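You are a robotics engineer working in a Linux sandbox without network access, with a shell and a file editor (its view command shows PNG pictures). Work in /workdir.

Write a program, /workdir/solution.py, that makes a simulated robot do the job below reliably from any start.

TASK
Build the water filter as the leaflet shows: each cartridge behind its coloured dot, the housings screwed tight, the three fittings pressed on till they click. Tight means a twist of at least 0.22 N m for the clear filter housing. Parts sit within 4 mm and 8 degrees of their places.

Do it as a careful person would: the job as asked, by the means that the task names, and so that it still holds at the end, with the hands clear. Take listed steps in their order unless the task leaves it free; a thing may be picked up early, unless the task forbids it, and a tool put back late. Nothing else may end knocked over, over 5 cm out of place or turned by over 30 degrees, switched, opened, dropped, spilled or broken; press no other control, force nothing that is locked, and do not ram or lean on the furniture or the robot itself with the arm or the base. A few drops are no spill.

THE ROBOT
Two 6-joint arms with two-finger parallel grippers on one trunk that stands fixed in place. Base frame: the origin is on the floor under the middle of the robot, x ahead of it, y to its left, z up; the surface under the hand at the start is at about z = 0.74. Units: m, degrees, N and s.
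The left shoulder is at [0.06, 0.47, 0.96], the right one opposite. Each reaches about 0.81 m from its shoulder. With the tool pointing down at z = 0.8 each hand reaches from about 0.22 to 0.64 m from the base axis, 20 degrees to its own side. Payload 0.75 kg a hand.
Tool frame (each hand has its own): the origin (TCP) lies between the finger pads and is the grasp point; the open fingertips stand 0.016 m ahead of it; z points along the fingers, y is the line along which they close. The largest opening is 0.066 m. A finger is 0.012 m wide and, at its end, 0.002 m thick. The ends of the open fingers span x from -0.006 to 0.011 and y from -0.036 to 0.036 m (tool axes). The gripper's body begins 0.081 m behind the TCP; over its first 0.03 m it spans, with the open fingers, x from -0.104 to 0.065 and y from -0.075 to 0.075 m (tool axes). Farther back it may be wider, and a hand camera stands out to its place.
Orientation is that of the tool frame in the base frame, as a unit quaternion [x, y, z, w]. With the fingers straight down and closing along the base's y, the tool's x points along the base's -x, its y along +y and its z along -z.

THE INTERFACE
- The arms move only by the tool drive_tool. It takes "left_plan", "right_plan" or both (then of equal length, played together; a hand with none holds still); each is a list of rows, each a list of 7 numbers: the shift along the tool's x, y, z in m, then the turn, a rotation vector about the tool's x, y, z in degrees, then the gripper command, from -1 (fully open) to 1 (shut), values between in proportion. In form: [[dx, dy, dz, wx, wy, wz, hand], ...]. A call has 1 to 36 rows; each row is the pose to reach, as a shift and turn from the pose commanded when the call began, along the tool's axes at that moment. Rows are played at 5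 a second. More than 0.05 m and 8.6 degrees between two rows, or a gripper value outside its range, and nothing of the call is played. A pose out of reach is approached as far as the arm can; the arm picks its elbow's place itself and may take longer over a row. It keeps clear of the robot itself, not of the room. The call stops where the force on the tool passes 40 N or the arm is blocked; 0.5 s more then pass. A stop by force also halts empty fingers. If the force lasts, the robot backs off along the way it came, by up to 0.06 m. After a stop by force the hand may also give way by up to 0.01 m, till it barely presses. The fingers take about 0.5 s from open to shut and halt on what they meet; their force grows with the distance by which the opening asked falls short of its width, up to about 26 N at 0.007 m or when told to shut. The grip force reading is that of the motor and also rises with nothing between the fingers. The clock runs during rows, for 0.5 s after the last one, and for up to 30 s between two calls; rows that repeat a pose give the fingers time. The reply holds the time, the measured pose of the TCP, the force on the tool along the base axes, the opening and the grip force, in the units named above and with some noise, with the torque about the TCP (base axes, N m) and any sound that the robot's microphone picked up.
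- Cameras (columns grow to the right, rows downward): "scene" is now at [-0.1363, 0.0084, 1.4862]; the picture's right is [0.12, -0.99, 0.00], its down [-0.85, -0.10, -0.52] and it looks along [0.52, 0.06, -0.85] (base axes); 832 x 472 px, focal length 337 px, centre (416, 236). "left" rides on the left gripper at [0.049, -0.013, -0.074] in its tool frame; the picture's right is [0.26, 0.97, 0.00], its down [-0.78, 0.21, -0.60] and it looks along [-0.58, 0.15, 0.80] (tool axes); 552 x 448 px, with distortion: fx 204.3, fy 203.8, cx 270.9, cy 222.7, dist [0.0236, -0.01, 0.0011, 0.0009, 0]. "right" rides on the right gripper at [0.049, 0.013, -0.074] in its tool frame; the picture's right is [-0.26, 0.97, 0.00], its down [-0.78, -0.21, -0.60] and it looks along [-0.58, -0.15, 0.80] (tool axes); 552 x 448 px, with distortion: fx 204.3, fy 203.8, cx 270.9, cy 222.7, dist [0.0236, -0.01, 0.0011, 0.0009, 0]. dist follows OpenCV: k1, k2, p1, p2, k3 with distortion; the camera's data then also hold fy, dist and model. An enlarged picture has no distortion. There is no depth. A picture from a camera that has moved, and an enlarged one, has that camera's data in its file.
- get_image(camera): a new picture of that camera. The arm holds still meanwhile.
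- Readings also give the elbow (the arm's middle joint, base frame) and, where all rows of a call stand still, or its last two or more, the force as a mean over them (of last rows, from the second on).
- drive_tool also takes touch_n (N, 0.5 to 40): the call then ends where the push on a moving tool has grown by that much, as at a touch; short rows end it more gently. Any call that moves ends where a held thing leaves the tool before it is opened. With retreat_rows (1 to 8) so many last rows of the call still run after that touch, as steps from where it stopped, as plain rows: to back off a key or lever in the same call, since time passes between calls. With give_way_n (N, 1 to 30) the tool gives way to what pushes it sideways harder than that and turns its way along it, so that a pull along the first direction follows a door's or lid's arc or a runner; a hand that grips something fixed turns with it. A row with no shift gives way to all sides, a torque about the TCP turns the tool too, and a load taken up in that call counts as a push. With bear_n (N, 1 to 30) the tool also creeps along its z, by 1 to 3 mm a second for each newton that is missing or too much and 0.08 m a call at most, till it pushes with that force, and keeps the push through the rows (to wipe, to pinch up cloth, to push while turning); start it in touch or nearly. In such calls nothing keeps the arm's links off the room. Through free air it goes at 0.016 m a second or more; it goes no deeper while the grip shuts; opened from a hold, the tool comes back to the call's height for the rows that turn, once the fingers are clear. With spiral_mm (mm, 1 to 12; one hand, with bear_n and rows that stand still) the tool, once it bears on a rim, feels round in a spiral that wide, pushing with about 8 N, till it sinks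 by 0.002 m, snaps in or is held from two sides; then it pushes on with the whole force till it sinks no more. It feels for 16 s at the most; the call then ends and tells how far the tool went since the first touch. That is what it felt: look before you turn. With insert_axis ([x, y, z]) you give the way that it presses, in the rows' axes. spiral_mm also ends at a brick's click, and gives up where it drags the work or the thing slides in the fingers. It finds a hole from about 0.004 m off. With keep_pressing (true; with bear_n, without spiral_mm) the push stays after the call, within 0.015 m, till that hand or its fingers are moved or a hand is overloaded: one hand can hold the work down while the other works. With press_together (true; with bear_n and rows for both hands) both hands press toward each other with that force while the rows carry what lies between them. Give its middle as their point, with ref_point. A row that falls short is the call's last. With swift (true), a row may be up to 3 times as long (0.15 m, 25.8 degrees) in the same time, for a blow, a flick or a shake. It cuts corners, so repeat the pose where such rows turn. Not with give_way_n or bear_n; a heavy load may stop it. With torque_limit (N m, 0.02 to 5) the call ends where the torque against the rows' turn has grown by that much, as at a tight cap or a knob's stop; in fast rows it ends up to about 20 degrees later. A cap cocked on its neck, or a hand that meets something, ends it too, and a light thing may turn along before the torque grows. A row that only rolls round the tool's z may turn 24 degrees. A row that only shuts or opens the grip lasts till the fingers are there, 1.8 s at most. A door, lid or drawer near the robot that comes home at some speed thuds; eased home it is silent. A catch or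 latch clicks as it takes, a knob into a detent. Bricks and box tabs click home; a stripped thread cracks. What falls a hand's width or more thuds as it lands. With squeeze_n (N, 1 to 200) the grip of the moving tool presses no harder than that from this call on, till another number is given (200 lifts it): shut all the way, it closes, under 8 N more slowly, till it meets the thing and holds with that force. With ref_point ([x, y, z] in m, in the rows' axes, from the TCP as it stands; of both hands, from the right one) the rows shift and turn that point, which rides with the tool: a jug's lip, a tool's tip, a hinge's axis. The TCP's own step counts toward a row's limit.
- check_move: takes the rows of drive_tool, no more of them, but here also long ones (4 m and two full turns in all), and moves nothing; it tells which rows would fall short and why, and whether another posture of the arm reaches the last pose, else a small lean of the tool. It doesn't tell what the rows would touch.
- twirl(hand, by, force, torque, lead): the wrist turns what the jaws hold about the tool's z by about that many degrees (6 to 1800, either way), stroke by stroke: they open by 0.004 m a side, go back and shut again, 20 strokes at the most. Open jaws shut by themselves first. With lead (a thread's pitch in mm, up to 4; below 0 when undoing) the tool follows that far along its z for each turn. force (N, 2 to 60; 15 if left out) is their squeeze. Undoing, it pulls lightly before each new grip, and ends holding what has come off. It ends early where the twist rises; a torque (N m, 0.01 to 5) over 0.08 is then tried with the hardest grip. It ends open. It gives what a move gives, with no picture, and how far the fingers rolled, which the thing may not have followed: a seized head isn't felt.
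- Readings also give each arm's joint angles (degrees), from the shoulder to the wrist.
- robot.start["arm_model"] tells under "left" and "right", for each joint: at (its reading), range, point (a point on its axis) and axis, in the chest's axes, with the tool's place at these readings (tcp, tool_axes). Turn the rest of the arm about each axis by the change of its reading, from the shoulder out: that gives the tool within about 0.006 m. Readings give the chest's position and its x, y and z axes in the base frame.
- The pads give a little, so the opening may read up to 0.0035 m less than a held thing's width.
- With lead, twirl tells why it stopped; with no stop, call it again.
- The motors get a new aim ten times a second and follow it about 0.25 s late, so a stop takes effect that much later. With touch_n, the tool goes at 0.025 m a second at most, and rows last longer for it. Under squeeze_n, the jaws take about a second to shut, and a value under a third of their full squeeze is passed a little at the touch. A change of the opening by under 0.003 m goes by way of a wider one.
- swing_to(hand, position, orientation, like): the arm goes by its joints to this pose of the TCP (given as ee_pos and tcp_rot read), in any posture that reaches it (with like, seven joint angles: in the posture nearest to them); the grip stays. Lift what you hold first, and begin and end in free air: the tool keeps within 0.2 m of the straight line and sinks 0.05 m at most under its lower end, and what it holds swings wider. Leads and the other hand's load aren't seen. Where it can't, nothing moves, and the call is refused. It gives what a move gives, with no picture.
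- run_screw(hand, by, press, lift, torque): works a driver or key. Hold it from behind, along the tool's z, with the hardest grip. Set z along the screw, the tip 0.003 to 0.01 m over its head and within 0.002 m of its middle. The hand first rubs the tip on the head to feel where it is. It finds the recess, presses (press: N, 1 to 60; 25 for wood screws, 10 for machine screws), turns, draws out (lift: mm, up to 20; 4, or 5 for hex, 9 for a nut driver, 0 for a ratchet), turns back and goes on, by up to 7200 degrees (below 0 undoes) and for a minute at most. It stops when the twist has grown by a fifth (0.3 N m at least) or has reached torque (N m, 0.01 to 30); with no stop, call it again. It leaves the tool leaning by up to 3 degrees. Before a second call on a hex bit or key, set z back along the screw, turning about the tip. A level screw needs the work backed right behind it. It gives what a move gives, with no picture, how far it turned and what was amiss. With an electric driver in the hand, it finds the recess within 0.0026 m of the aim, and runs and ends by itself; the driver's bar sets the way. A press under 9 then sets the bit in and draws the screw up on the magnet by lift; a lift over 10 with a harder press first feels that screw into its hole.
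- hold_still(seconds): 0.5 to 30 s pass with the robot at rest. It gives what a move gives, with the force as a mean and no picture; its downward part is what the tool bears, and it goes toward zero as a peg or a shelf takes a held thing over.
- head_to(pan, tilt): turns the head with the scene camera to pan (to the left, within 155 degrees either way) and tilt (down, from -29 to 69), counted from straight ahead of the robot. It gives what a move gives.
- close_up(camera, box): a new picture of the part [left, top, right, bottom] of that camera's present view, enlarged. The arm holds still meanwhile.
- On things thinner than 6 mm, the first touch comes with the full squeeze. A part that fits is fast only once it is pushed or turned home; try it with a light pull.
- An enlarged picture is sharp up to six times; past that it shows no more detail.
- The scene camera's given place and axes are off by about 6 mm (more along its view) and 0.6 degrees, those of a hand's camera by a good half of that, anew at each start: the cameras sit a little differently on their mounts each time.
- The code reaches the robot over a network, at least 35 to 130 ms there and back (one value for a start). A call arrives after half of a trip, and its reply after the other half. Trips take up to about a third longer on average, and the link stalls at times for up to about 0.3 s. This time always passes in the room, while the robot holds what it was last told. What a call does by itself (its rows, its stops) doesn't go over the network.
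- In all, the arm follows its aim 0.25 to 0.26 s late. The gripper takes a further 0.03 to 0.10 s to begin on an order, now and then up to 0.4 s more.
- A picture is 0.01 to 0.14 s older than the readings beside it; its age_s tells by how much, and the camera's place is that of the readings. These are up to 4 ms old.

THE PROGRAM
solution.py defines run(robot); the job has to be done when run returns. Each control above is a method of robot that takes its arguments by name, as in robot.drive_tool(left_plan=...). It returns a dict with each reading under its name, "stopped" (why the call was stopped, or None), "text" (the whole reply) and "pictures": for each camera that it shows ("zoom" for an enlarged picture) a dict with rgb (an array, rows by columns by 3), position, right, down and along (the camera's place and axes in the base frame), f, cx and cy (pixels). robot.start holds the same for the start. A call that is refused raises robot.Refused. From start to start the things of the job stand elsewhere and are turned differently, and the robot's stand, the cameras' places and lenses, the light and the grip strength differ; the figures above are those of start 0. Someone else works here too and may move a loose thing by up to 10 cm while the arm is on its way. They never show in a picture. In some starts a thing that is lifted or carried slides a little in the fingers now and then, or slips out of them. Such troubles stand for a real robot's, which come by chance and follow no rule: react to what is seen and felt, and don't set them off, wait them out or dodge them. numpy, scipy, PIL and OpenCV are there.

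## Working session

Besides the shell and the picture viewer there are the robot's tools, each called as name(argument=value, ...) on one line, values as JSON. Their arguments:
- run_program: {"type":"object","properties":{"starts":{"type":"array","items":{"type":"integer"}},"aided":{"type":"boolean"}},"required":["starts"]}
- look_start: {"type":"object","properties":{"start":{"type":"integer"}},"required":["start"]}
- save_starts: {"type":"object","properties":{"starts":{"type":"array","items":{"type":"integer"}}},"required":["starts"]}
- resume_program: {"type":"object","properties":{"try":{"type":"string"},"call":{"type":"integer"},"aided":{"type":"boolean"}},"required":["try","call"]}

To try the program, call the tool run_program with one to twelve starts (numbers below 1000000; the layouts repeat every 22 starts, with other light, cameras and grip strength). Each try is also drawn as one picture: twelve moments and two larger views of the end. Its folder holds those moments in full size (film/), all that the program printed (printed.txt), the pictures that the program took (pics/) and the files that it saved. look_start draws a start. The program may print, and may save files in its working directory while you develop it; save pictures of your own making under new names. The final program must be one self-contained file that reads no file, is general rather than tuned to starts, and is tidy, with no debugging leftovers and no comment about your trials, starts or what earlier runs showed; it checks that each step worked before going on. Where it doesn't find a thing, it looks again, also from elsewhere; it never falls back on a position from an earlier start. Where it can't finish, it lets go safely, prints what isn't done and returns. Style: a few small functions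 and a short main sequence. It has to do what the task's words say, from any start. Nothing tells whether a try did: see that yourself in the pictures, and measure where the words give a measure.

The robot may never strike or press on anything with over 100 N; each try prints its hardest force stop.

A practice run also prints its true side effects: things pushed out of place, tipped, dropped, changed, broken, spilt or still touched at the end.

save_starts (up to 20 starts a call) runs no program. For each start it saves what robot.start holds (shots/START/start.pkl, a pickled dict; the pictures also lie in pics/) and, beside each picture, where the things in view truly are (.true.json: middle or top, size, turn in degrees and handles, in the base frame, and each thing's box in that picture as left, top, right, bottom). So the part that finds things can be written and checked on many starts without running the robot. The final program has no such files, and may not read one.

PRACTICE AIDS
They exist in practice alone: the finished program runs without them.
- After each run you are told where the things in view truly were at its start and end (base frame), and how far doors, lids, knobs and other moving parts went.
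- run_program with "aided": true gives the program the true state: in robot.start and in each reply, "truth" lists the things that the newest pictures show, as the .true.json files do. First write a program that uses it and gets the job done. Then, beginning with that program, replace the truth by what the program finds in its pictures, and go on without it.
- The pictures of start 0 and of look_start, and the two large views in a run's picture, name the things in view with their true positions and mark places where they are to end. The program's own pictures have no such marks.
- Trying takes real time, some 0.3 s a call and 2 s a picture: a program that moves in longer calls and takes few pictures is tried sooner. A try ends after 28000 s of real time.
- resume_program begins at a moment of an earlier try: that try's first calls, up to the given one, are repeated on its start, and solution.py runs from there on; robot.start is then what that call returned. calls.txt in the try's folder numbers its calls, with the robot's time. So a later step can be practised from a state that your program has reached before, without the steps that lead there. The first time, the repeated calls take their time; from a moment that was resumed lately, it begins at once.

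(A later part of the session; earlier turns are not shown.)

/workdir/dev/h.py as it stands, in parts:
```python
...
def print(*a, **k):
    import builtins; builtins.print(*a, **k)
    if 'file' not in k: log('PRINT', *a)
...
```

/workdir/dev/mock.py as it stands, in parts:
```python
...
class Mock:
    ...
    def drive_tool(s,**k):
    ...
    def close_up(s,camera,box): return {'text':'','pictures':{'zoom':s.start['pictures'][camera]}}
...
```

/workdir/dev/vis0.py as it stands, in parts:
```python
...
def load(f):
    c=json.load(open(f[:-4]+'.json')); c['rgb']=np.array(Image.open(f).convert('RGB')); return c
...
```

```bash
cd /workdir; cat src/80_handle.py src/90_run.py; cat dev/h.py dev/watch.py dev/none.py
```

```text
# ---------------------------------------------------------------- handling parts

TIGHT, PITCH = 0.3, 0.002
ON_THREAD, SCREWED_HOME = 0.0395, 0.034


def seat_pose(seat):
    return (seat.host.pose() if seat.host else np.eye(4)) @ frame(seat.at, UP * (seat.yaw or 0))


def plan(bench, parts, seat):
    """The part to take, the grasp, and where to: the seat, or a spot on the table to grip it anew."""
    goal, own, options = seat_pose(seat), own_costs(seat.shape), []
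    sources = [bench.station_costs(part, part.foot(), 0.05) for part in parts]
    target = bench.station_costs(parts[0], goal[:3, 3], seat.clearance + 0.02)

    def last_leg(source, yaw):
        return cheapest(carry_costs(source, own, yaw, target), bench.arms, None if seat.yaw is None else yaw_of(goal) - yaw)

    for part, source in zip(parts, sources):
        options.append((*last_leg(source, yaw_of(part.pose())), part, seat))
    if min(option[0] for option in options) > 14:
        part, source = min(zip(parts, sources), key=lambda pair: (pair[1] + TILTS[:, None]).min())
        for spot in free_spots(bench, part):
            stop = bench.station_costs(part, spot, 0.05)
            first_legs = carry_costs(source, own, yaw_of(part.pose()), stop)
            for turn in AZIMUTHS[::2] if seat.shape.tubes else [None]:
                cost, grasp = cheapest(first_legs, bench.arms, turn)
                pose = frame(spot, UP * (yaw_of(part.pose()) + grasp.turn))
                if bench.gap(apply(raised(pose, 0.02), seat.shape.hull), [part]).min() > 0.015:
                    cost += last_leg(stop, yaw_of(pose))[0] + 4
                    options.append((cost, grasp, part, Seat(seat.shape, None, spot, yaw_of(pose), 0, 0.01, 2)))
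    cost, *best = min(options, key=lambda option: option[0])
    if not np.isfinite(cost):
        raise Setback(f"no way is found to carry the {seat.shape.name}")
    return best


def free_spots(bench, part):
    """Places to put a part down, well within this kit's part of the table."""
    spots = bench.spots(0.035, part.shape.radius + 0.02, [part])
    x, y, _ = apply(inv(bench.origin), spots).T
    return spots[(x > -0.215) & (x < 0.06) & (y > -0.33) & (y < 0.28)]


def pick(bench, part, grasp):
    arm, shape = grasp.arm, part.shape

    def above(height):
        return raised(grasp_poses(part.foot(), shape, [grasp.azimuth], [grasp.tilt])[0, 0], height)

    top, flat = shape.height - shape.grip_height, shape.height < 0.015
    arm.opening = opening_for(shape)
    bench.travel(arm, above(top + 0.045))
    for height, tolerance in ((min(top + 0.012, 0.03), 0.003), (0.004 * flat, 0.0012)):
        if not bench.look_for(arm.camera, part, deviations(2, 2 * bool(shape.tubes)) * UPRIGHT):
            part.forget()
            raise Setback(f"the {shape.name} is not where it was")
        arm.lower(above(height), PINCH, tolerance)
    if flat:
        arm.bear(1)
    arm.grip(0)
    nudge = deviations(np.array([1.5, 1.5, 0.3]), np.array([0.7, 0.7, 3 * bool(shape.tubes)]))
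    if abs(arm.width + 0.001 - shape.grip_width) > 0.003 or not bench.look_for(arm.camera, part, nudge, 3 * nudge):
        raise Setback(f"the {shape.name} is not in the fingers")
    part.hand_to(arm)
    arm.lift(0.02, 0.01)


def check_hold(bench, part):
    """See how the part lies in the fingers now, as it may have slid."""
    arm, slide = part.carrier, deviations(1, np.array([1.5, 1.5, 1.5 * bool(part.shape.tubes)]))
    if arm.width < part.shape.grip_width - 0.006 or not bench.look_for(arm.camera, part, slide, 4 * slide):
        raise Setback(f"the {part.shape.name} has slipped")


def insert(bench, part, seat, yaw):
    """Bring the held part over its seat and press it in; tells whether it went home."""
    arm, local = part.carrier, frame(seat.at, UP * yaw)

    def above(height):
        return raised(seat.host.pose() @ local, height) @ inv(part.local())

    def look_at_seat():
        bench.base.loosen(deviations(0.4, 0.15) * UPRIGHT)
        for thing in dict.fromkeys([seat.host, bench.base]):
            bench.look(arm.camera, thing)
        check_hold(bench, part)

    bench.travel(arm, above(seat.clearance + 0.022))
    look_at_seat()
    if seat.clearance > 0.1:
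        arm.lower(above(seat.clearance + 0.006), part.local()[:3, 3], 0.002)
        arm.lower(above(seat.clearance - 0.03))
    arm.lower(above(seat.entry + 0.009), part.local()[:3, 3])
    look_at_seat()
    arm.lower(above(seat.entry + 0.004), part.local()[:3, 3], 0.001)
    clicked = arm.bear(seat.force, spiral_mm=4)
    bench.base.loosen(deviations(1, 0.5) * UPRIGHT)
    short = (part.pose() - seat.host.pose() @ local)[2, 3]
    if seat.shape.name in STUBS and not clicked and short < 0.005:
        clicked = arm.bear(2 * seat.force)
    return clicked if seat.shape.name in STUBS else short < max(0.3 * seat.entry, 0.002)


def let_go(arm, part, carrier):
    arm.grip(opening_for(part.shape))
    part.hand_to(carrier)
    arm.lift(min(part.shape.height - part.shape.grip_height, 0.03) + 0.02, 0.008)


def set_down(bench, part, pose):
    arm = part.carrier
    bench.travel(arm, raised(pose, 0.03) @ inv(part.local()))
    check_hold(bench, part)
    arm.lower(raised(pose, 0.005) @ inv(part.local()), part.local()[:3, 3], 0.003)
    arm.bear(2)
    foot, yaw = part.pose()[:3, 3], yaw_of(part.pose())
    let_go(arm, part, None)
    part.put(frame((*foot[:2], TABLE), UP * yaw), deviations(3, 4 * bool(part.shape.tubes)) * UPRIGHT)


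def mount(bench, part, grasp, seat):
    """Put the held part on its seat, let go, and see that it sits there."""
    arm, yaw = grasp.arm, yaw_of(part.pose()) + grasp.turn - yaw_of(seat.host.pose()) if seat.yaw is None else seat.yaw
    if not any(insert(bench, part, seat, yaw) for _ in range(3)):
        raise Setback(f"the {part.shape.name} does not go home")
    let_go(arm, part, seat.host)
    bench.look(arm.camera, bench.base)
    seen = bench.look_for(arm.camera, part, deviations(1.5, np.array([1.5, 1.5, 3 * bool(part.shape.tubes)])))
    miss = difference(part.local(), frame(seat.at, UP * yaw))
    if not seen or norm(miss[:3]) > 0.003 or norm(miss[3:]) > radians(6):
        raise Setback(f"the {part.shape.name} does not sit right")
    part.put(frame(seat.at, UP * (yaw + miss[5])), deviations(0.5, 0.4) * FIXED_YAW, seat.host)
    part.seated = True


def plan_strokes(bench, housing):
    """The arm, the tilt and the azimuths, clockwise from above, of the best strokes round a housing."""
    costs, options = bench.station_costs(housing, housing.foot(), 0.02) + TILTS[:, None] / 0.3, []
    for count in range(3, 11):
        window = np.array([np.roll(costs, k, 2) for k in range(count + 1)])
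        cost, grasp = cheapest((window.mean(0) + 40 / count)[..., None], bench.arms)
        options.append((cost, grasp.arm, grasp.tilt, grasp.azimuth - AZIMUTHS[:count + 1]))
    cost, *best = min(options, key=lambda option: option[0])
    if not np.isfinite(cost):
        raise Setback("there is no room to turn the housing")
    return best


def stroke(arm, axis, angle):
    """Grip, turn clockwise about the upright axis till the twist is tight, and open; tells the turn and the stop."""
    arm.grip(0)
    start = arm.pose()
    turns = np.linspace(0, -angle, int(angle / radians(5)) + 1)[1:]
    stopped = arm.follow([frame(axis, UP * turn) @ frame(-axis) @ start for turn in turns], 0.04, torque_limit=TIGHT)
    turned = wrapped(yaw_of(start) - yaw_of(arm.pose()))
    arm.grip(OPEN)
    return turned, stopped


def screw(bench, housing):
    arm, tilt, azimuths = plan_strokes(bench, housing)

    def grips(height):
        return raised(grasp_poses(housing.foot(), HOUSING, azimuths, [tilt])[0], height)

    arm.opening = OPEN
    bench.park()
    bench.travel(arm, grips(0.04)[0])
    stalls = 0
    for _ in range(60):
        bench.base.loosen(deviations(1, 0.4) * UPRIGHT)
        bench.look(arm.camera, housing)
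        arm.lower(grips(0)[0], PINCH, 0.002)
        turned, stopped = stroke(arm, housing.foot(), azimuths[0] - azimuths[-1])
        housing.anchor[2, 3] = max(housing.anchor[2, 3] - PITCH * turned / (2 * np.pi), SCREWED_HOME)
        arm.follow(grips(0.022)[max(steps_of(turned + 0.2) - 1, 0)::-1], 0.04)
        stalls = stalls + 1 if stopped and turned < radians(15) else 0
        if stalls == 2:
            return
    raise Setback("the housing does not come tight")


# ---------------------------------------------------------------- the job

def recover(bench):
    """After a setback: put down what is held, and take the hands clear."""
    for arm in bench.arms:
        for part in bench.held(arm):
            if arm.width < part.shape.grip_width - 0.006:
                part.forget()
            else:
                spot = min(free_spots(bench, part), key=lambda spot: norm(spot - part.foot()))
                set_down(bench, part, frame(spot, UP * yaw_of(part.pose())))
        arm.grip(OPEN)
    bench.park()


def install(bench, seat):
    """Get a part of the seat's shape onto the seat, in several tries if need be."""
    for _ in range(7):
        try:
            grasp, part, goal = plan(bench, find(bench, seat.shape), seat)
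            pick(bench, part, grasp)
            if goal is seat:
                mount(bench, part, grasp, seat)
                return part
            set_down(bench, part, seat_pose(goal))
        except (Setback, bench.robot.Refused) as trouble:
            print("setback:", trouble)
            recover(bench)
    raise Setback(f"the {seat.shape.name} is not in place")


def build(bench):
    base, bosses = bench.base, [1, 0, 2]
    for k in bosses:
        install(bench, Seat(RING, base, (*BOSSES[k], 0.028), None, 0.015, 0.027, 3))
    order = cartridge_order(bench)
    cartridges = [install(bench, Seat(order[k], base, (*BOSSES[k], 0.0435), None, 0.0115, 0.012, 6)) for k in bosses]
    for cartridge in cartridges:
        install(bench, Seat(CAP, cartridge, (0, 0, 0.095), None, 0.006, 0.006, 6))
    for k in bosses:
        screw(bench, install(bench, Seat(HOUSING, base, (*BOSSES[k], ON_THREAD), None, 0.0035, 0.111, 6)))
    for shape, yaw in ((ELBOW, np.pi / 2), (KNOB, None), (SPOUT, -np.pi / 2)):
        install(bench, Seat(shape, base, (*STUBS[shape.name], 0.028), yaw, 0.012, 0.012, 12))


def run(robot):
    bench = Bench(robot)
    try:
        bench.park()
        find_base(bench)
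        survey(bench, bench.head)
        for arm in bench.arms:
            calibrate(bench, arm)
        build(bench)
        print("The water filter is built.")
    except (Setback, robot.Refused) as trouble:
        print("Not done:", trouble)
    recover(bench)

# ---- experiment helpers
import pickle, time
from PIL import Image
np.set_printoptions(precision=2, suppress=True, linewidth=170)
def mm(v): return np.round(np.array(v) * ([1000] * 3 + [57.3] * 3)[:len(v)], 1)
def draw(pic, model, pose, name):
    px, n, c, _ = linearise(pic, model, pose, np.eye(6)[:, :1]); im = pic.rgb.copy(); im[pic.usable == 0] *= 0.8; im[pic.usable == 0, 2] += 30
    im = im.clip(0, 255).astype(np.uint8)
    if len(px):
        o, s = pic.nearest_edges(px, n, c, 2)
        for p, oo, ss in zip(px, o, s): cv2.circle(im, tuple(np.round(p).astype(int).tolist()), 1, (0, 220, 0) if abs(oo) < 1 and ss > .3 else (255, 0, 255), -1)
    Image.fromarray(im).save(name, quality=88)
def extra(r): return [l[:250] for l in r['text'].split('\n') if not l.startswith(('clock', 'left_', 'right_', 'chest', 'head pan', 'left joints', 'right joints', 'truth'))]
import traceback, base64, zlib
FILE = []; FITS = []; MOVES = []; N = [0, 0, 0]; LAST = {}
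def log(*a):
    if not FILE: FILE.append(open('log.txt', 'w'))
    print('#%d' % N[1], *a, file=FILE[0], flush=True)
def brief(a, tag=''):
    r = a.reply; log(tag, 't%.0f' % r['clock'], mm(a.pose()[:3, 3]), 'F', r[a.side + '_force'], 'M', r[a.side + '_moment'], 'w', a.width, extra(r))
class Spy:
    def __init__(s, robot): s.robot = robot; s.start = robot.start; s.Refused = robot.Refused
    def __getattr__(s, name):
        def call(**kw):
            N[1] += 1; r = getattr(s.robot, name)(**kw); LAST['r'] = r
            if kw.get('camera') == 'scene' and 'truth' in r: LAST['truth'] = r['truth']
            e = [l for l in extra(r) if not l.startswith('stops so far')]
            if e and name not in ('close_up', 'get_image'): log('   ', name, [l.replace('; the commanded pose is now the measured one', ' C=M').replace('approached as far as the arm can', '').replace('it sank and bears again, or is held from two sides', 'sank')[:150] for l in e])
            return r
        return call
_fit = fit
def fit(picture, model, pose, spread):
    f = _fit(picture, model, pose, spread); LAST['f'] = f, spread; return f
_observe = Bench.observe
def observe(self, camera, picture, body, model):
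    before = body.pose(); ok = _observe(self, camera, picture, body, model); f, spread = LAST['f']; N[0] += 1
    name = body.shape.name if hasattr(body, 'shape') else 'fingers'
    draw(picture, model, f.pose, 'fit%03d_%s.jpg' % (N[0], name.replace(' ', '_')))
    FITS.append(dict(n=N[0], call=N[1], name=name, cam=picture.pose, f=picture.focal, c=picture.centre, usable=np.packbits(picture.usable), prior=before, pose=f.pose, spread=spread, q=f.quality, count=f.count, camera=camera.name, hand=camera.arm.pose() if camera.arm else None))
    log('  fit%d' % N[0], camera.name, name, 'OK' if ok else 'BAD', 'q%.2f' % f.quality, 'n%d' % f.count, 'chi%.1f' % norm(f.unknowns), mm(difference(f.pose, before)))
    return ok
Bench.observe = observe
_lower = Arm.lower
def lower(self, pose, point=PINCH, tolerance=1.0):
    n = N[1]; _lower(self, pose, point, tolerance); miss = apply(self.pose(), point) - apply(pose, point)
    MOVES.append(dict(call=N[1], n=N[1] - n, miss=miss, tol=tolerance, angles=self.angles))
    if tolerance < 0.0015 or N[1] - n > 6: log('  lower x%d' % (N[1] - n), mm(miss), np.degrees(self.angles).round())
Arm.lower = lower
def dump(): pickle.dump((FITS, MOVES), open('log.pkl', 'wb'))
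def truth_text(T, names, every=False): return [(t['name'][:5], *t['centre'], t['yaw'], t['tilt']) for t in T if any(n in t['name'] for n in names) and (every or t['foot_top_z'][0] > 0.745 or t['tilt'] or 'base' in t['name'])]
def show(robot, *names):
    if 'truth' in LAST: log('  truth', truth_text(robot.get_image(camera='scene')['truth'], names))
def hook(name, before=None, after=None, owner=None):
    old = getattr(owner, name) if owner else globals()[name]
    def new(*a, **k):
        if before: before(*a)
        r = old(*a, **k)
        if after: after(r, *a)
        return r
    setattr(owner, name, new) if owner else globals().__setitem__(name, new)
def print(*a, **k):
    import builtins; builtins.print(*a, **k)
    if 'file' not in k: log('PRINT', *a)
def logged(name):
    old = globals()[name]
    def new(*a):
        t = time.time(); r = old(*a); LAST[name] = r, time.time() - t; return r
    globals()[name] = new
_cheapest = cheapest
def plan_after(r, b, parts, seat):
    g, part, goal = r; c = b.station_costs(part, part.foot(), 0.05)[b.arms.index(g.arm), steps_of(g.tilt * 2), steps_of(g.azimuth)]
    log('PLAN', seat.shape.name, 'direct' if goal is seat else 'RELAY %s' % mm(goal.at), g.arm.side, np.degrees(g[1:]).round(), mm(part.foot()), 'pick cost %.1f' % c)
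hook('plan', after=plan_after)
hook('pick', after=lambda r, b, p, g: log('in hand', mm(apply(p.local(), (0, 0, p.shape.grip_height))), g.arm.width))
def bear_before(a, force, *r):
    for p in LAST['b'].held(a): log('  bear', force, 'foot in base', mm(apply(inv(LAST['b'].base.pose()), p.pose()[:3, 3])))
def bear_after(r, a, force, *x):
    for p in LAST['b'].held(a): log('  sunk', mm(apply(inv(LAST['b'].base.pose()), p.pose()[:3, 3])), a.force, a.width)
hook('bear', bear_before, bear_after, Arm)
hook('put', before=lambda p, anchor, spread, carrier=None: carrier and log('  sits', mm(difference(p.local(), anchor))), owner=Thing)
hook('forget', before=lambda p: log('FORGET', p.shape.name, mm(p.pose()[:3, 3])), owner=Thing)
hook('judge', after=lambda r, pic, sh, pose, bl: (r[0] < 0.32 or pic.focal > 1100) and log('  judge', sh.name, '%.2f' % r[0], mm(r[1][:2, 3]), '%.0f' % np.degrees(yaw_of(r[1])), 'f%d' % pic.focal))
hook('plan_strokes', after=lambda r, b, h: log('STROKES', r[0].side, np.degrees(r[1]).round(), np.degrees(r[2][[0, -1]]).round()))
def stroke_after(r, a, axis, angle):
    LAST['turn'] = LAST.get('turn', 0) + np.degrees(r[0]); T = truth_text(a.robot.get_image(camera='scene')['truth'], ['housing', 'base']) if 'truth' in LAST and WATCH else ''
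    log('  stroke %.0f sum %.0f' % (np.degrees(r[0]), LAST['turn']), bool(r[1]), T and [t[1:] for t in T if t[0] == 'water' or norm(np.array(t[1:3]) - axis[:2]) < .03])
hook('stroke', after=stroke_after)
hook('cartridge_order', before=lambda b: log('DOTS', *b.dots))
WATCH = False; STATE = None; DONE = []
def save_state(b):
    things = [b.base] + b.parts; owners = things + b.arms
    start = dict(b.start0, pictures={k: dict(v, rgb=np.zeros(v['rgb'].shape, np.uint8)) for k, v in b.start0['pictures'].items()}, truth=None)
    s = dict(start=start, mean=b.belief.mean, cov=b.belief.covariance, done=list(DONE), origin=b.origin, dots=b.dots, call=N[1],
             things=[(t.anchor, owners.index(t.carrier) if t.carrier else None, t.seated) for t in things], arms=[(a.lead, a.opening, a.command) for a in b.arms],
             cams=[(c.given, c.white, dict(c.lens, rgb=np.zeros(c.lens['rgb'].shape, np.uint8))) for c in [b.head] + [a.camera for a in b.arms]])
    open('state%02d_call%d.txt' % (len(DONE), N[1]), 'w').write('STATE = %r\n' % base64.b64encode(zlib.compress(pickle.dumps(s))))
def restore(robot):
    s = pickle.loads(zlib.decompress(base64.b64decode(STATE))); now = robot.start; robot.start = s['start']; b = Bench(robot); things = [b.base] + b.parts; owners = things + b.arms
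    for a, v in zip(b.arms, s['arms']): a.read(now); a.lead, a.opening, a.command = v
    b.belief.mean, b.belief.covariance, b.origin, b.dots = s['mean'], s['cov'], s['origin'], s['dots']
    for t, (anchor, k, seated) in zip(things, s['things']): t.anchor, t.carrier, t.seated = anchor, None if k is None else owners[k], seated
    for c, v in zip([b.head] + [a.camera for a in b.arms], s['cams']): c.given, c.white, c.lens = v
    LAST['skip'] = s['done']; N[1] = s['call']; return b
def step(name):
    old = globals()[name]
    def new(b, what):
        if len(DONE) < len(LAST.get('skip', [])): DONE.append(LAST['skip'][len(DONE)]); return DONE[-1] is not None and b.parts[DONE[-1]]
        if len(DONE) >= STOP: raise Setback('dev stop')
        save_state(b); LAST['turn'] = 0; log('STEP', len(DONE), name, what.shape.name, 'real %.0f s' % (time.time() - LAST['t0'])); r = old(b, what); DONE.append(r and b.parts.index(r)); dump(); show(b.robot, what.shape.name, 'base'); return r
    globals()[name] = new
STOP = 99; step('install'); step('screw')
def init_after(r, b, robot): LAST['b'] = b; b.start0 = robot.start
hook('__init__', after=init_after, owner=Bench)
_run = run
def run(robot):
    LAST['t0'] = time.time()
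    try:
        if STATE:
            b = restore(Spy(robot))
            try: build(b)
            except Setback as e: print('Not done:', e)
            recover(b)
        else: _run(Spy(robot))
    except Exception: log(traceback.format_exc()); raise
    finally: dump(); log('END real %.0f s' % (time.time() - LAST['t0']))
WATCH = True
```

View /workdir/start0/pics/000_scene.png

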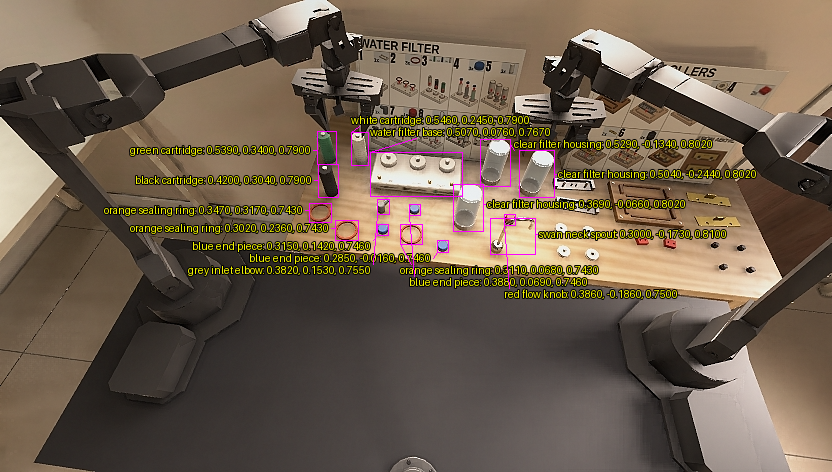

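```bash
cd /workdir; ls runs/020_start7 | head -30; tail -n 75 runs/020_start7/log.txt | cut -c1-260; cat dev/mock.py
```

```text
calls.txt
film
film.png
fit001_base.jpg
fit002_fingers.jpg
fit003_fingers.jpg
fit004_base.jpg
fit005_base.jpg
fit006_fingers.jpg
fit007_fingers.jpg
fit008_base.jpg
fit009_base.jpg
fit010_ring.jpg
fit011_ring.jpg
fit012_ring.jpg
fit013_base.jpg
fit014_ring.jpg
fit015_base.jpg
fit016_ring.jpg
fit017_base.jpg
fit018_ring.jpg
fit019_ring.jpg
fit020_ring.jpg
fit021_ring.jpg
fit022_base.jpg
fit023_ring.jpg
fit024_base.jpg
fit025_ring.jpg
fit026_base.jpg
fit027_ring.jpg
#135   sunk [20.4 83.9 26.7] [ 8.5 -4.3  4. ] 0.0559
#138   fit26 left base OK q0.45 n345 chi1.2 [-0.8  0.6 -0.6 -0.  -0.1  0.3]
#139   fit27 left ring OK q0.41 n242 chi1.5 [ 0.8 -1.   1.6 -0.   1.4 -0. ]
#139   sits [-0.4 -0.3  0.1  0.2  1.6  0. ]
#140   truth [('water', 0.447, -0.006, 0.767, -89.0, 0), ('orang', 0.467, 0.077, 0.771, -16.0, 0), ('orang', 0.469, -0.006, 0.771, -157.0, 0)]
#140 STEP 2 install ring real 332 s
#144   judge spout 0.32 [ 258.8 -203.7] -97 f761
#145   judge elbow 0.19 [ 470.4 -445.7] 75 f1936
#146   judge elbow 0.21 [ 397.8 -383.3] -105 f1947
#147   judge elbow 0.23 [ 396.  -400.6] -100 f1936
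#147 PLAN ring direct left [ 40. 320. 340.] [362.2 233.8 740. ] pick cost 2.7
#150     drive_tool ["left hand out of reach, : row 6 (row 6: the arm can't take that pose from this posture; short by 0.004 m and 0.0 degrees)"]
#151   fit28 left ring BAD q0.22 n145 chi1.0 [-3.3  4.3 -0.2 -0.   0.1  0.1]
#151 FORGET ring [362.2 233.8 740. ]
#151 PRINT setback: the ring is not where it was
#157   judge spout 0.32 [ 258.8 -203.7] -97 f761
#158   judge ring 0.35 [357.3 237.6] -0 f1960
#159   judge elbow 0.17 [ 470.4 -445.6] 75 f1936
#160   judge elbow 0.22 [ 397.8 -383.3] -105 f1947
#161   judge elbow 0.21 [ 395.9 -400.5] -99 f1936
#161 PLAN ring direct left [ 40. 320. 340.] [357.3 237.6 740. ] pick cost 2.7
#164     drive_tool ["left hand out of reach, : row 6 (row 6: the arm can't take that pose from this posture; short by 0.004 m and 0.0 degrees)"]
#165   fit29 left ring OK q0.34 n171 chi1.0 [ 1.4  0.4  1.5 -0.1  0.   0. ]
#166     drive_tool ["left hand out of reach, : row 1 (row 1: the arm can't take that pose from this posture; short by 0.007 m and 0.0 degrees)"]
#167     drive_tool ["left hand out of reach, : row 1 (row 1: the arm can't take that pose from this posture; short by 0.008 m and 0.0 degrees)"]
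#168     drive_tool ["left hand out of reach, : row 1 (row 1: the arm can't take that pose from this posture; short by 0.009 m and 0.0 degrees)"]
#169     drive_tool ["left hand out of reach, : row 1 (row 1: the arm can't take that pose from this posture; short by 0.008 m and 0.0 degrees)"]
#170     drive_tool ["left hand out of reach, : row 1 (row 1: the arm can't take that pose from this posture; short by 0.01 m and 0.0 degrees)"]
#171     drive_tool ["left hand out of reach, : row 1 (row 1: the arm can't take that pose from this posture; short by 0.01 m and 0.0 degrees)"]
#172     drive_tool ["left hand out of reach, : row 1 (row 1: the arm can't take that pose from this posture; short by 0.01 m and 0.0 degrees)"]
#172   lower x7 [ -3.1  -5.6 107.3] [-38.   9. 131. -69.   0.  72.]
#173   fit30 left ring OK q0.32 n214 chi1.6 [ 0.4 -3.1  0.7 -0.4  0.  -0.2]
#174     drive_tool ["left hand out of reach, : row 1 (row 1: the arm can't take that pose from this posture; short by 0.01 m and 0.0 degrees)"]
#175     drive_tool ["left hand out of reach, : row 1 (row 1: the arm can't take that pose from this posture; short by 0.01 m and 0.0 degrees)"]
#180   lower x7 [-0.7  2.6  3.8] [-36.  34. 133.   5. -29.   0.]
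#183   fit31 left ring OK q0.33 n376 chi3.3 [ 0.9  0.9  3.1  1.5 -0.9  0.1]
#184     drive_tool ['stopped in row 3 (left hand): the force on the tool passed its limit at 43 N (the readings are from after the stop) C=M']
#184 in hand [ 5.2 -0.  16.5] 0.056
#185     drive_tool ['stopped in row 2 (left hand): the force on the tool passed its limit at 51 N (the readings are from after the stop) C=M']
#186 PRINT setback: it found no way there; nothing moved
#187     drive_tool ['stopped in row 2 (left hand): the force on the tool passed its limit at 40 N (the readings are from after the stop) C=M']
#188 PRINT Not done: it found no way there; nothing moved
#189     drive_tool ['stopped in row 2 (left hand): the force on the tool passed its limit at 45 N (the readings are from after the stop) C=M']
#190 Traceback (most recent call last):
  File "solution.py", line 1339, in run
    else: _run(Spy(robot))
          ~~~~^^^^^^^^^^^^
  File "solution.py", line 1215, in run
    recover(bench)
    ~~~~~~~^^^^^^^
  File "solution.py", line 1168, in recover
    set_down(bench, part, frame(spot, UP * yaw_of(part.pose())))
    ~~~~~~~~^^^^^^^^^^^^^^^^^^^^^^^^^^^^^^^^^^^^^^^^^^^^^^^^^^^^
  File "solution.py", line 1087, in set_down
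    bench.travel(arm, raised(pose, 0.03) @ inv(part.local()))
    ~~~~~~~~~~~~^^^^^^^^^^^^^^^^^^^^^^^^^^^^^^^^^^^^^^^^^^^^^
  File "solution.py", line 850, in travel
    arm.swing(angles)
    ~~~~~~~~~^^^^^^^^
  File "solution.py", line 658, in swing
    self.read(self.robot.swing_to(hand=self.side, position=pose[:3, 3].tolist(), like=like.tolist(),
              ~~~~~~~~~~~~~~~~~~~^^^^^^^^^^^^^^^^^^^^^^^^^^^^^^^^^^^^^^^^^^^^^^^^^^^^^^^^^^^^^^^^^^^
                                  orientation=Rotation.from_matrix(pose[:3, :3]).as_quat().tolist()))
                                  ^^^^^^^^^^^^^^^^^^^^^^^^^^^^^^^^^^^^^^^^^^^^^^^^^^^^^^^^^^^^^^^^^^
  File "solution.py", line 1241, in call
    N[1] += 1; r = getattr(s.robot, name)(**kw); LAST['r'] = r
                   ~~~~~~~~~~~~~~~~~~~~~~^^^^^^
           ~~~~~~~~~~~~^^
Refused: it found no way there; nothing moved

#190 END real 422 s
# smoke test of solution.py on a kinematic stand-in: python3 dev/mock.py START
import pickle,json,sys,os,copy
G={}; exec(compile(open('/workdir/solution.py').read(),'solution.py','exec'),G); globals().update({k:v for k,v in G.items() if not k.startswith('__')})
st=int(sys.argv[1]); os.makedirs('/tmp/mock',exist_ok=True); os.chdir('/tmp/mock')
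class Mock:
    class Refused(Exception): pass
    def __init__(s):
        s.start=pickle.load(open(f'/workdir/shots/{st}/start.pkl','rb')); s.things=json.load(open(f'/workdir/shots/{st}/pics/000_scene.true.json'))['things']
        s.r={k:v for k,v in s.start.items()}; s.r['text']=''; s.T={h:frame(s.r[h+'_ee_pos'],Rotation.from_quat(s.r[h+'_tcp_rot']).as_rotvec()) for h in('left','right')}; s.held=0.03
    def out(s):
        for h,T in s.T.items(): s.r[h+'_ee_pos']=T[:3,3].tolist(); s.r[h+'_tcp_rot']=Rotation.from_matrix(T[:3,:3]).as_quat().tolist()
        return dict(s.r)
    def drive_tool(s,**k):
        json.dumps(k)
        for h in s.T:
            rows=k.get(h+'_plan')
            if rows:
                assert len(rows)<=36; P=[np.eye(4)]+[frame(r[:3],np.radians(r[3:6])) for r in rows]
                for a,b in zip(P,P[1:]): d=difference(b,a); assert norm(d[:3])<.05 and norm(d[3:])<.15,d
                s.T[h]=s.T[h]@P[-1]; s.r[h+'_gripper_width']=max((1-rows[-1][6])*.033,s.held)
        return s.out()
    def swing_to(s,hand,position,orientation,like): s.T[hand]=frame(position,Rotation.from_quat(orientation).as_rotvec()); s.r[hand+'_joint angles']=like; return s.out()
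    def close_up(s,camera,box): return {'text':'','pictures':{'zoom':s.start['pictures'][camera]}}
    def __getattr__(s,n): return lambda **k:(json.dumps(k),s.out())[1]
m=Mock()
def fakefit(picture,model,pose,spread):
    linearise(picture,model,pose,spread); f=Fit(pose,np.zeros(6),np.eye(6)*.1,.5,.5); G.get('LAST',{})['f']=f,spread; return f
G['fit']=fakefit; G['draw']=lambda *a:None

_pick=pick
def pick(b,part,g): m.held=part.shape.grip_width-.001; return _pick(b,part,g)
G['pick']=pick
def truth_parts(T):
    for t in T:
        for sh in EASIEST_FIRST+[BASE]:
            if sh.name in t['name']:
                yaw=radians(t['yaw']+{ELBOW:180,BASE:90}.get(sh,0)); off={'elbow':.0077,'spout':.0225}.get(sh.name,0)
                yield sh,frame((t['centre'][0]-off*np.cos(yaw),t['centre'][1]-off*np.sin(yaw),TABLE),UP*yaw)
import glob
f=glob.glob(f'/workdir/runs/018_start{st+22}/truth.pkl'); TP=list(truth_parts(pickle.load(open(f[0],'rb')) if f else m.things))
def fb(b):
    for sh,T in TP:
        t=b.base if sh is BASE else [p for p in b.parts if p.shape is sh and p.anchor is None][0]; t.put(T,deviations(1,1))
    b.origin=b.base.pose(); b.dots=np.eye(3)*9
G['find_base']=fb; G['survey']=lambda *a:None; G['read_base']=lambda *a:None
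_bear=Arm.bear
def bear(a,force,**k):
    _bear(a,force,**k); m.T[a.side]=raised(m.T[a.side],-0.004-(G['LAST']['entry'] if k else 0)); a.read(m.out()); a.command=a.reading; return True
Arm.bear=bear
_insert=insert
def insert(b,p,seat,yaw): G['LAST']['entry']=seat.entry; return _insert(b,p,seat,yaw)
G['insert']=insert
G['stroke']=lambda arm,axis,angle:(0.1,True)
if len(sys.argv)>2: Bench.look=lambda *a:True; G['save_state']=lambda b:None
run(m)
```

```bash
cd /workdir; ls runs/020_start7/film; sed -n '175,192p' runs/020_start7/calls.txt | cut -c1-330; python3 - <<'E'
import pickle
s=pickle.load(open('shots/7/start.pkl','rb'))
print(s['arm_model']['left'])
E
```

```text
00_0s.png
01_15s.png
02_31s.png
03_50s.png
04_67s.png
05_86s.png
06_111s.png
07_135s.png
08_162s.png
09_201s.png
10_230s.png
11_264s.png
175 248.2 s drive_tool
176 250.8 s drive_tool
177 252.0 s drive_tool
178 253.0 s drive_tool
179 253.8 s drive_tool
180 254.8 s drive_tool
181 256.6 s drive_tool
182 258.1 s drive_tool
183 258.2 s close_up
184 260.2 s drive_tool
185 261.2 s drive_tool
186 262.4 s drive_tool
187 263.5 s drive_tool
{'at': [54.07, 26.78, 0.0, 57.72, 0.12, 96.49, 53.76], 'range': [[-175.0, 175.0], [-104.0, 70.0], [0.0, 0.0], [2.0, 178.0], [-175.0, 175.0], [-105.0, 126.0], [-175.0, 175.0]], 'point': [[0.06, 0.47, -0.0481], [0.06, 0.47, 0.0], [0.06, 0.47, 0.0], [0.1705, 0.3175, 0.241], [0.2873, 0.1563, 0.2601], [0.3457, 0.0757, 0.2697], [0.3445, 0.077, 0.165]], 'axis': [[0.0, 0.0, -1.0], [0.8098, 0.5867, 0.0], [0.0, 0.0, 0.0], [0.8098, 0.5867, 0.0], [-0.584, 0.806, -0.0958], [0.8099, 0.5866, -0.002], [0.0118, -0.0128, 0.9998]], 'slides': [False, False, False, False, False, False, False], 'tcp': [0.3435, 0.0782, 0.07], 'tool_axes': [[-0.9999, 0.0048, 0.011], [0.0049, 0.9999, 0.0128], [-0.011, 0.0128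, -0.9999]]}
```

View /workdir/runs/020_start7/film.png

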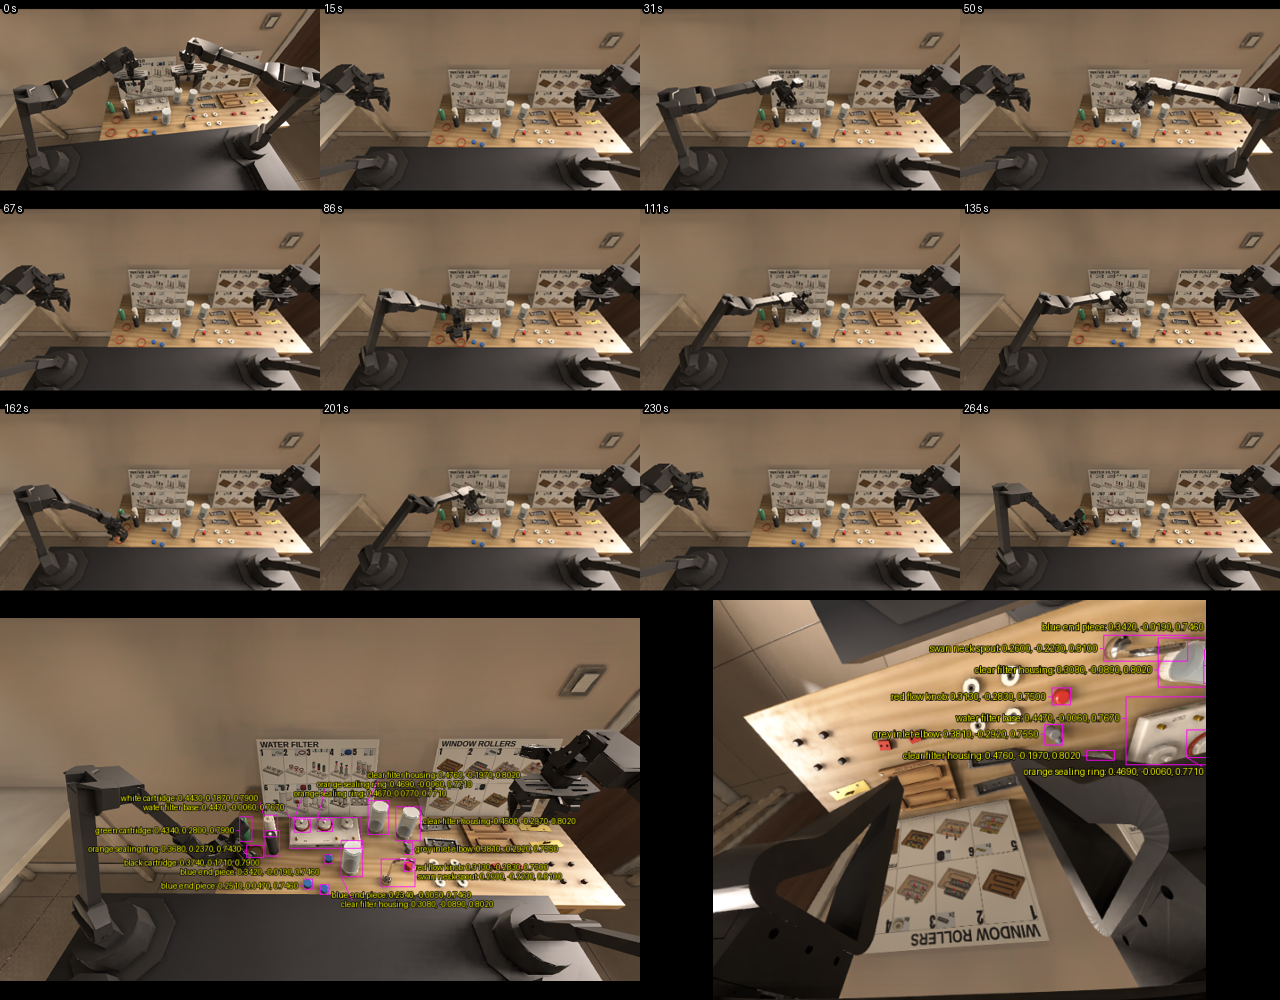

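```bash
cd /workdir; cat > solution.py <<'E'
import numpy as np
from scipy.spatial.transform import Rotation
def show(r):
    print(r['left_ee_pos'], r['left_force'], r['left_moment'], r['left_joint angles'], r['left_gripper_width'], r.get('stopped'))
def run(robot):
    r = robot.start; show(r)
    R = Rotation.from_quat(r['left_tcp_rot']).as_matrix()
    up = R.T @ [0, 0, 1.0]
    robot.get_image(camera='left'); robot.close_up(camera='scene', box=[150, 230, 430, 390])
    for k in range(8):
        r = robot.drive_tool(left_plan=[[*(up * 0.006).tolist(), 0, 0, 0, 1]]); show(r)
E
```

```text
(no output)
```

resume_program(try="020_start7", call=183, aided=true)

```text
start 7: the program ran to its end; ended at 246 s after 10 calls; force stops 0; side effects: none; picture: runs/021_start7/film.png
truly, at the start (base frame, m): water filter base middle [0.448, -0.006, 0.767], turned -89.0 degrees; orange sealing ring middle [0.359, 0.241, 0.743], turned -2.0 degrees; white cartridge middle [0.443, 0.187, 0.79], turned -123.0 degrees; blue end piece middle [0.234, -0.005, 0.746], turned -7.0 degrees; orange sealing ring middle [0.267, 0.266, 0.743], turned 5.0 degrees; black cartridge middle [0.374, 0.171, 0.79], turned 74.0 degrees; blue end piece middle [0.251, 0.047, 0.746], turned 82.0 degrees; orange sealing ring middle [0.247, 0.126, 0.743], turned 80.0 degrees; green cartridge middle [0.434, 0.28, 0.79], turned 124.0 degrees; blue end piece middle [0.342, -0.019, 0.746], turned 84.0 degrees; clear filter housing middle [0.476, -0.197, 0.802], turned 89.0 degrees; clear filter housing middle [0.45, -0.297, 0.802], turned 78.0 degrees; clear filter housing middle [0.308, -0.089, 0.802], turned 106.0 degrees; grey inlet elbow middle [0.381, -0.292, 0.755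], turned -151.0 degrees; red flow knob middle [0.313, -0.283, 0.75], turned -115.0 degrees; swan neck spout middle [0.26, -0.223, 0.81], turned -95.0 degrees
truly, at the end (base frame, m): water filter base middle [0.448, -0.006, 0.767], turned -89.0 degrees; orange sealing ring middle [0.359, 0.241, 0.743], turned -2.0 degrees; white cartridge middle [0.443, 0.187, 0.79], turned -123.0 degrees; blue end piece middle [0.234, -0.005, 0.746], turned -7.0 degrees; orange sealing ring middle [0.468, 0.077, 0.771], turned -29.0 degrees; black cartridge middle [0.374, 0.171, 0.79], turned 74.0 degrees; blue end piece middle [0.251, 0.047, 0.746], turned 82.0 degrees; orange sealing ring middle [0.47, -0.005, 0.771], turned -159.0 degrees; green cartridge middle [0.434, 0.28, 0.79], turned 124.0 degrees; blue end piece middle [0.342, -0.019, 0.746], turned 84.0 degrees; clear filter housing middle [0.476, -0.197, 0.802], turned 89.0 degrees; clear filter housing middle [0.45, -0.297, 0.802], turned 78.0 degrees; clear filter housing middle [0.308, -0.089, 0.802], turned 106.0 degrees; grey inlet elbow middle [0.381, -0.292, 0.755], turned -151.0 degrees; red flow knob middle [0.313, -0.283, 0.75], turned -115.0 degrees; swan neck spout middle [0.26, -0.223, 0.81], turned -95.0 degrees
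[0.3485, 0.2418, 0.8715] [-1.0, 1.2, -0.4] [0.0, -0.01, 0.06] [38.3, -0.9, 0.0, 142.1, 62.1, 0.2, -64.9] 0.0 None
[0.3476, 0.2415, 0.8713] [0.4, -0.9, 0.4] [-0.04, -0.03, 0.11] [38.1, -0.9, 0.0, 142.1, 60.8, 0.6, -64.0] 0.0 None
[0.3478, 0.242, 0.8747] [0.7, -1.5, -0.4] [0.03, -0.02, 0.05] [37.7, -1.6, 0.0, 142.1, 56.7, 1.4, -60.1] 0.0 None
[0.3476, 0.2426, 0.8808] [0.6, -1.5, -1.6] [0.01, -0.07, 0.07] [37.5, -2.9, 0.0, 142.0, 42.7, 2.3, -46.0] 0.0 None
[0.3464, 0.2427, 0.886] [-1.2, -1.2, -1.2] [-0.03, -0.06, 0.07] [37.5, -4.0, 0.0, 142.0, 32.6, 3.3, -35.8] 0.0 None
[0.3463, 0.2427, 0.8923] [-0.7, -0.3, -1.9] [-0.03, -0.04, 0.05] [37.5, -5.1, 0.0, 141.6, 23.0, 4.7, -26.3] 0.0 None
[0.3467, 0.2427, 0.898] [-0.6, 0.1, -1.7] [-0.01, -0.06, 0.06] [37.4, -6.2, 0.0, 141.0, 16.9, 6.3, -20.5] 0.0 None
[0.347, 0.2426, 0.9041] [0.8, 0.2, -2.0] [-0.05, -0.03, 0.02] [37.4, -7.1, 0.0, 140.5, 14.0, 7.6, -17.6] 0.0 None
[0.3469, 0.2428, 0.9096] [0.1, -1.0, -2.4] [-0.04, -0.07, -0.01] [37.4, -8.0, 0.0, 140.1, 11.3, 9.0, -14.9] 0.0 None
```

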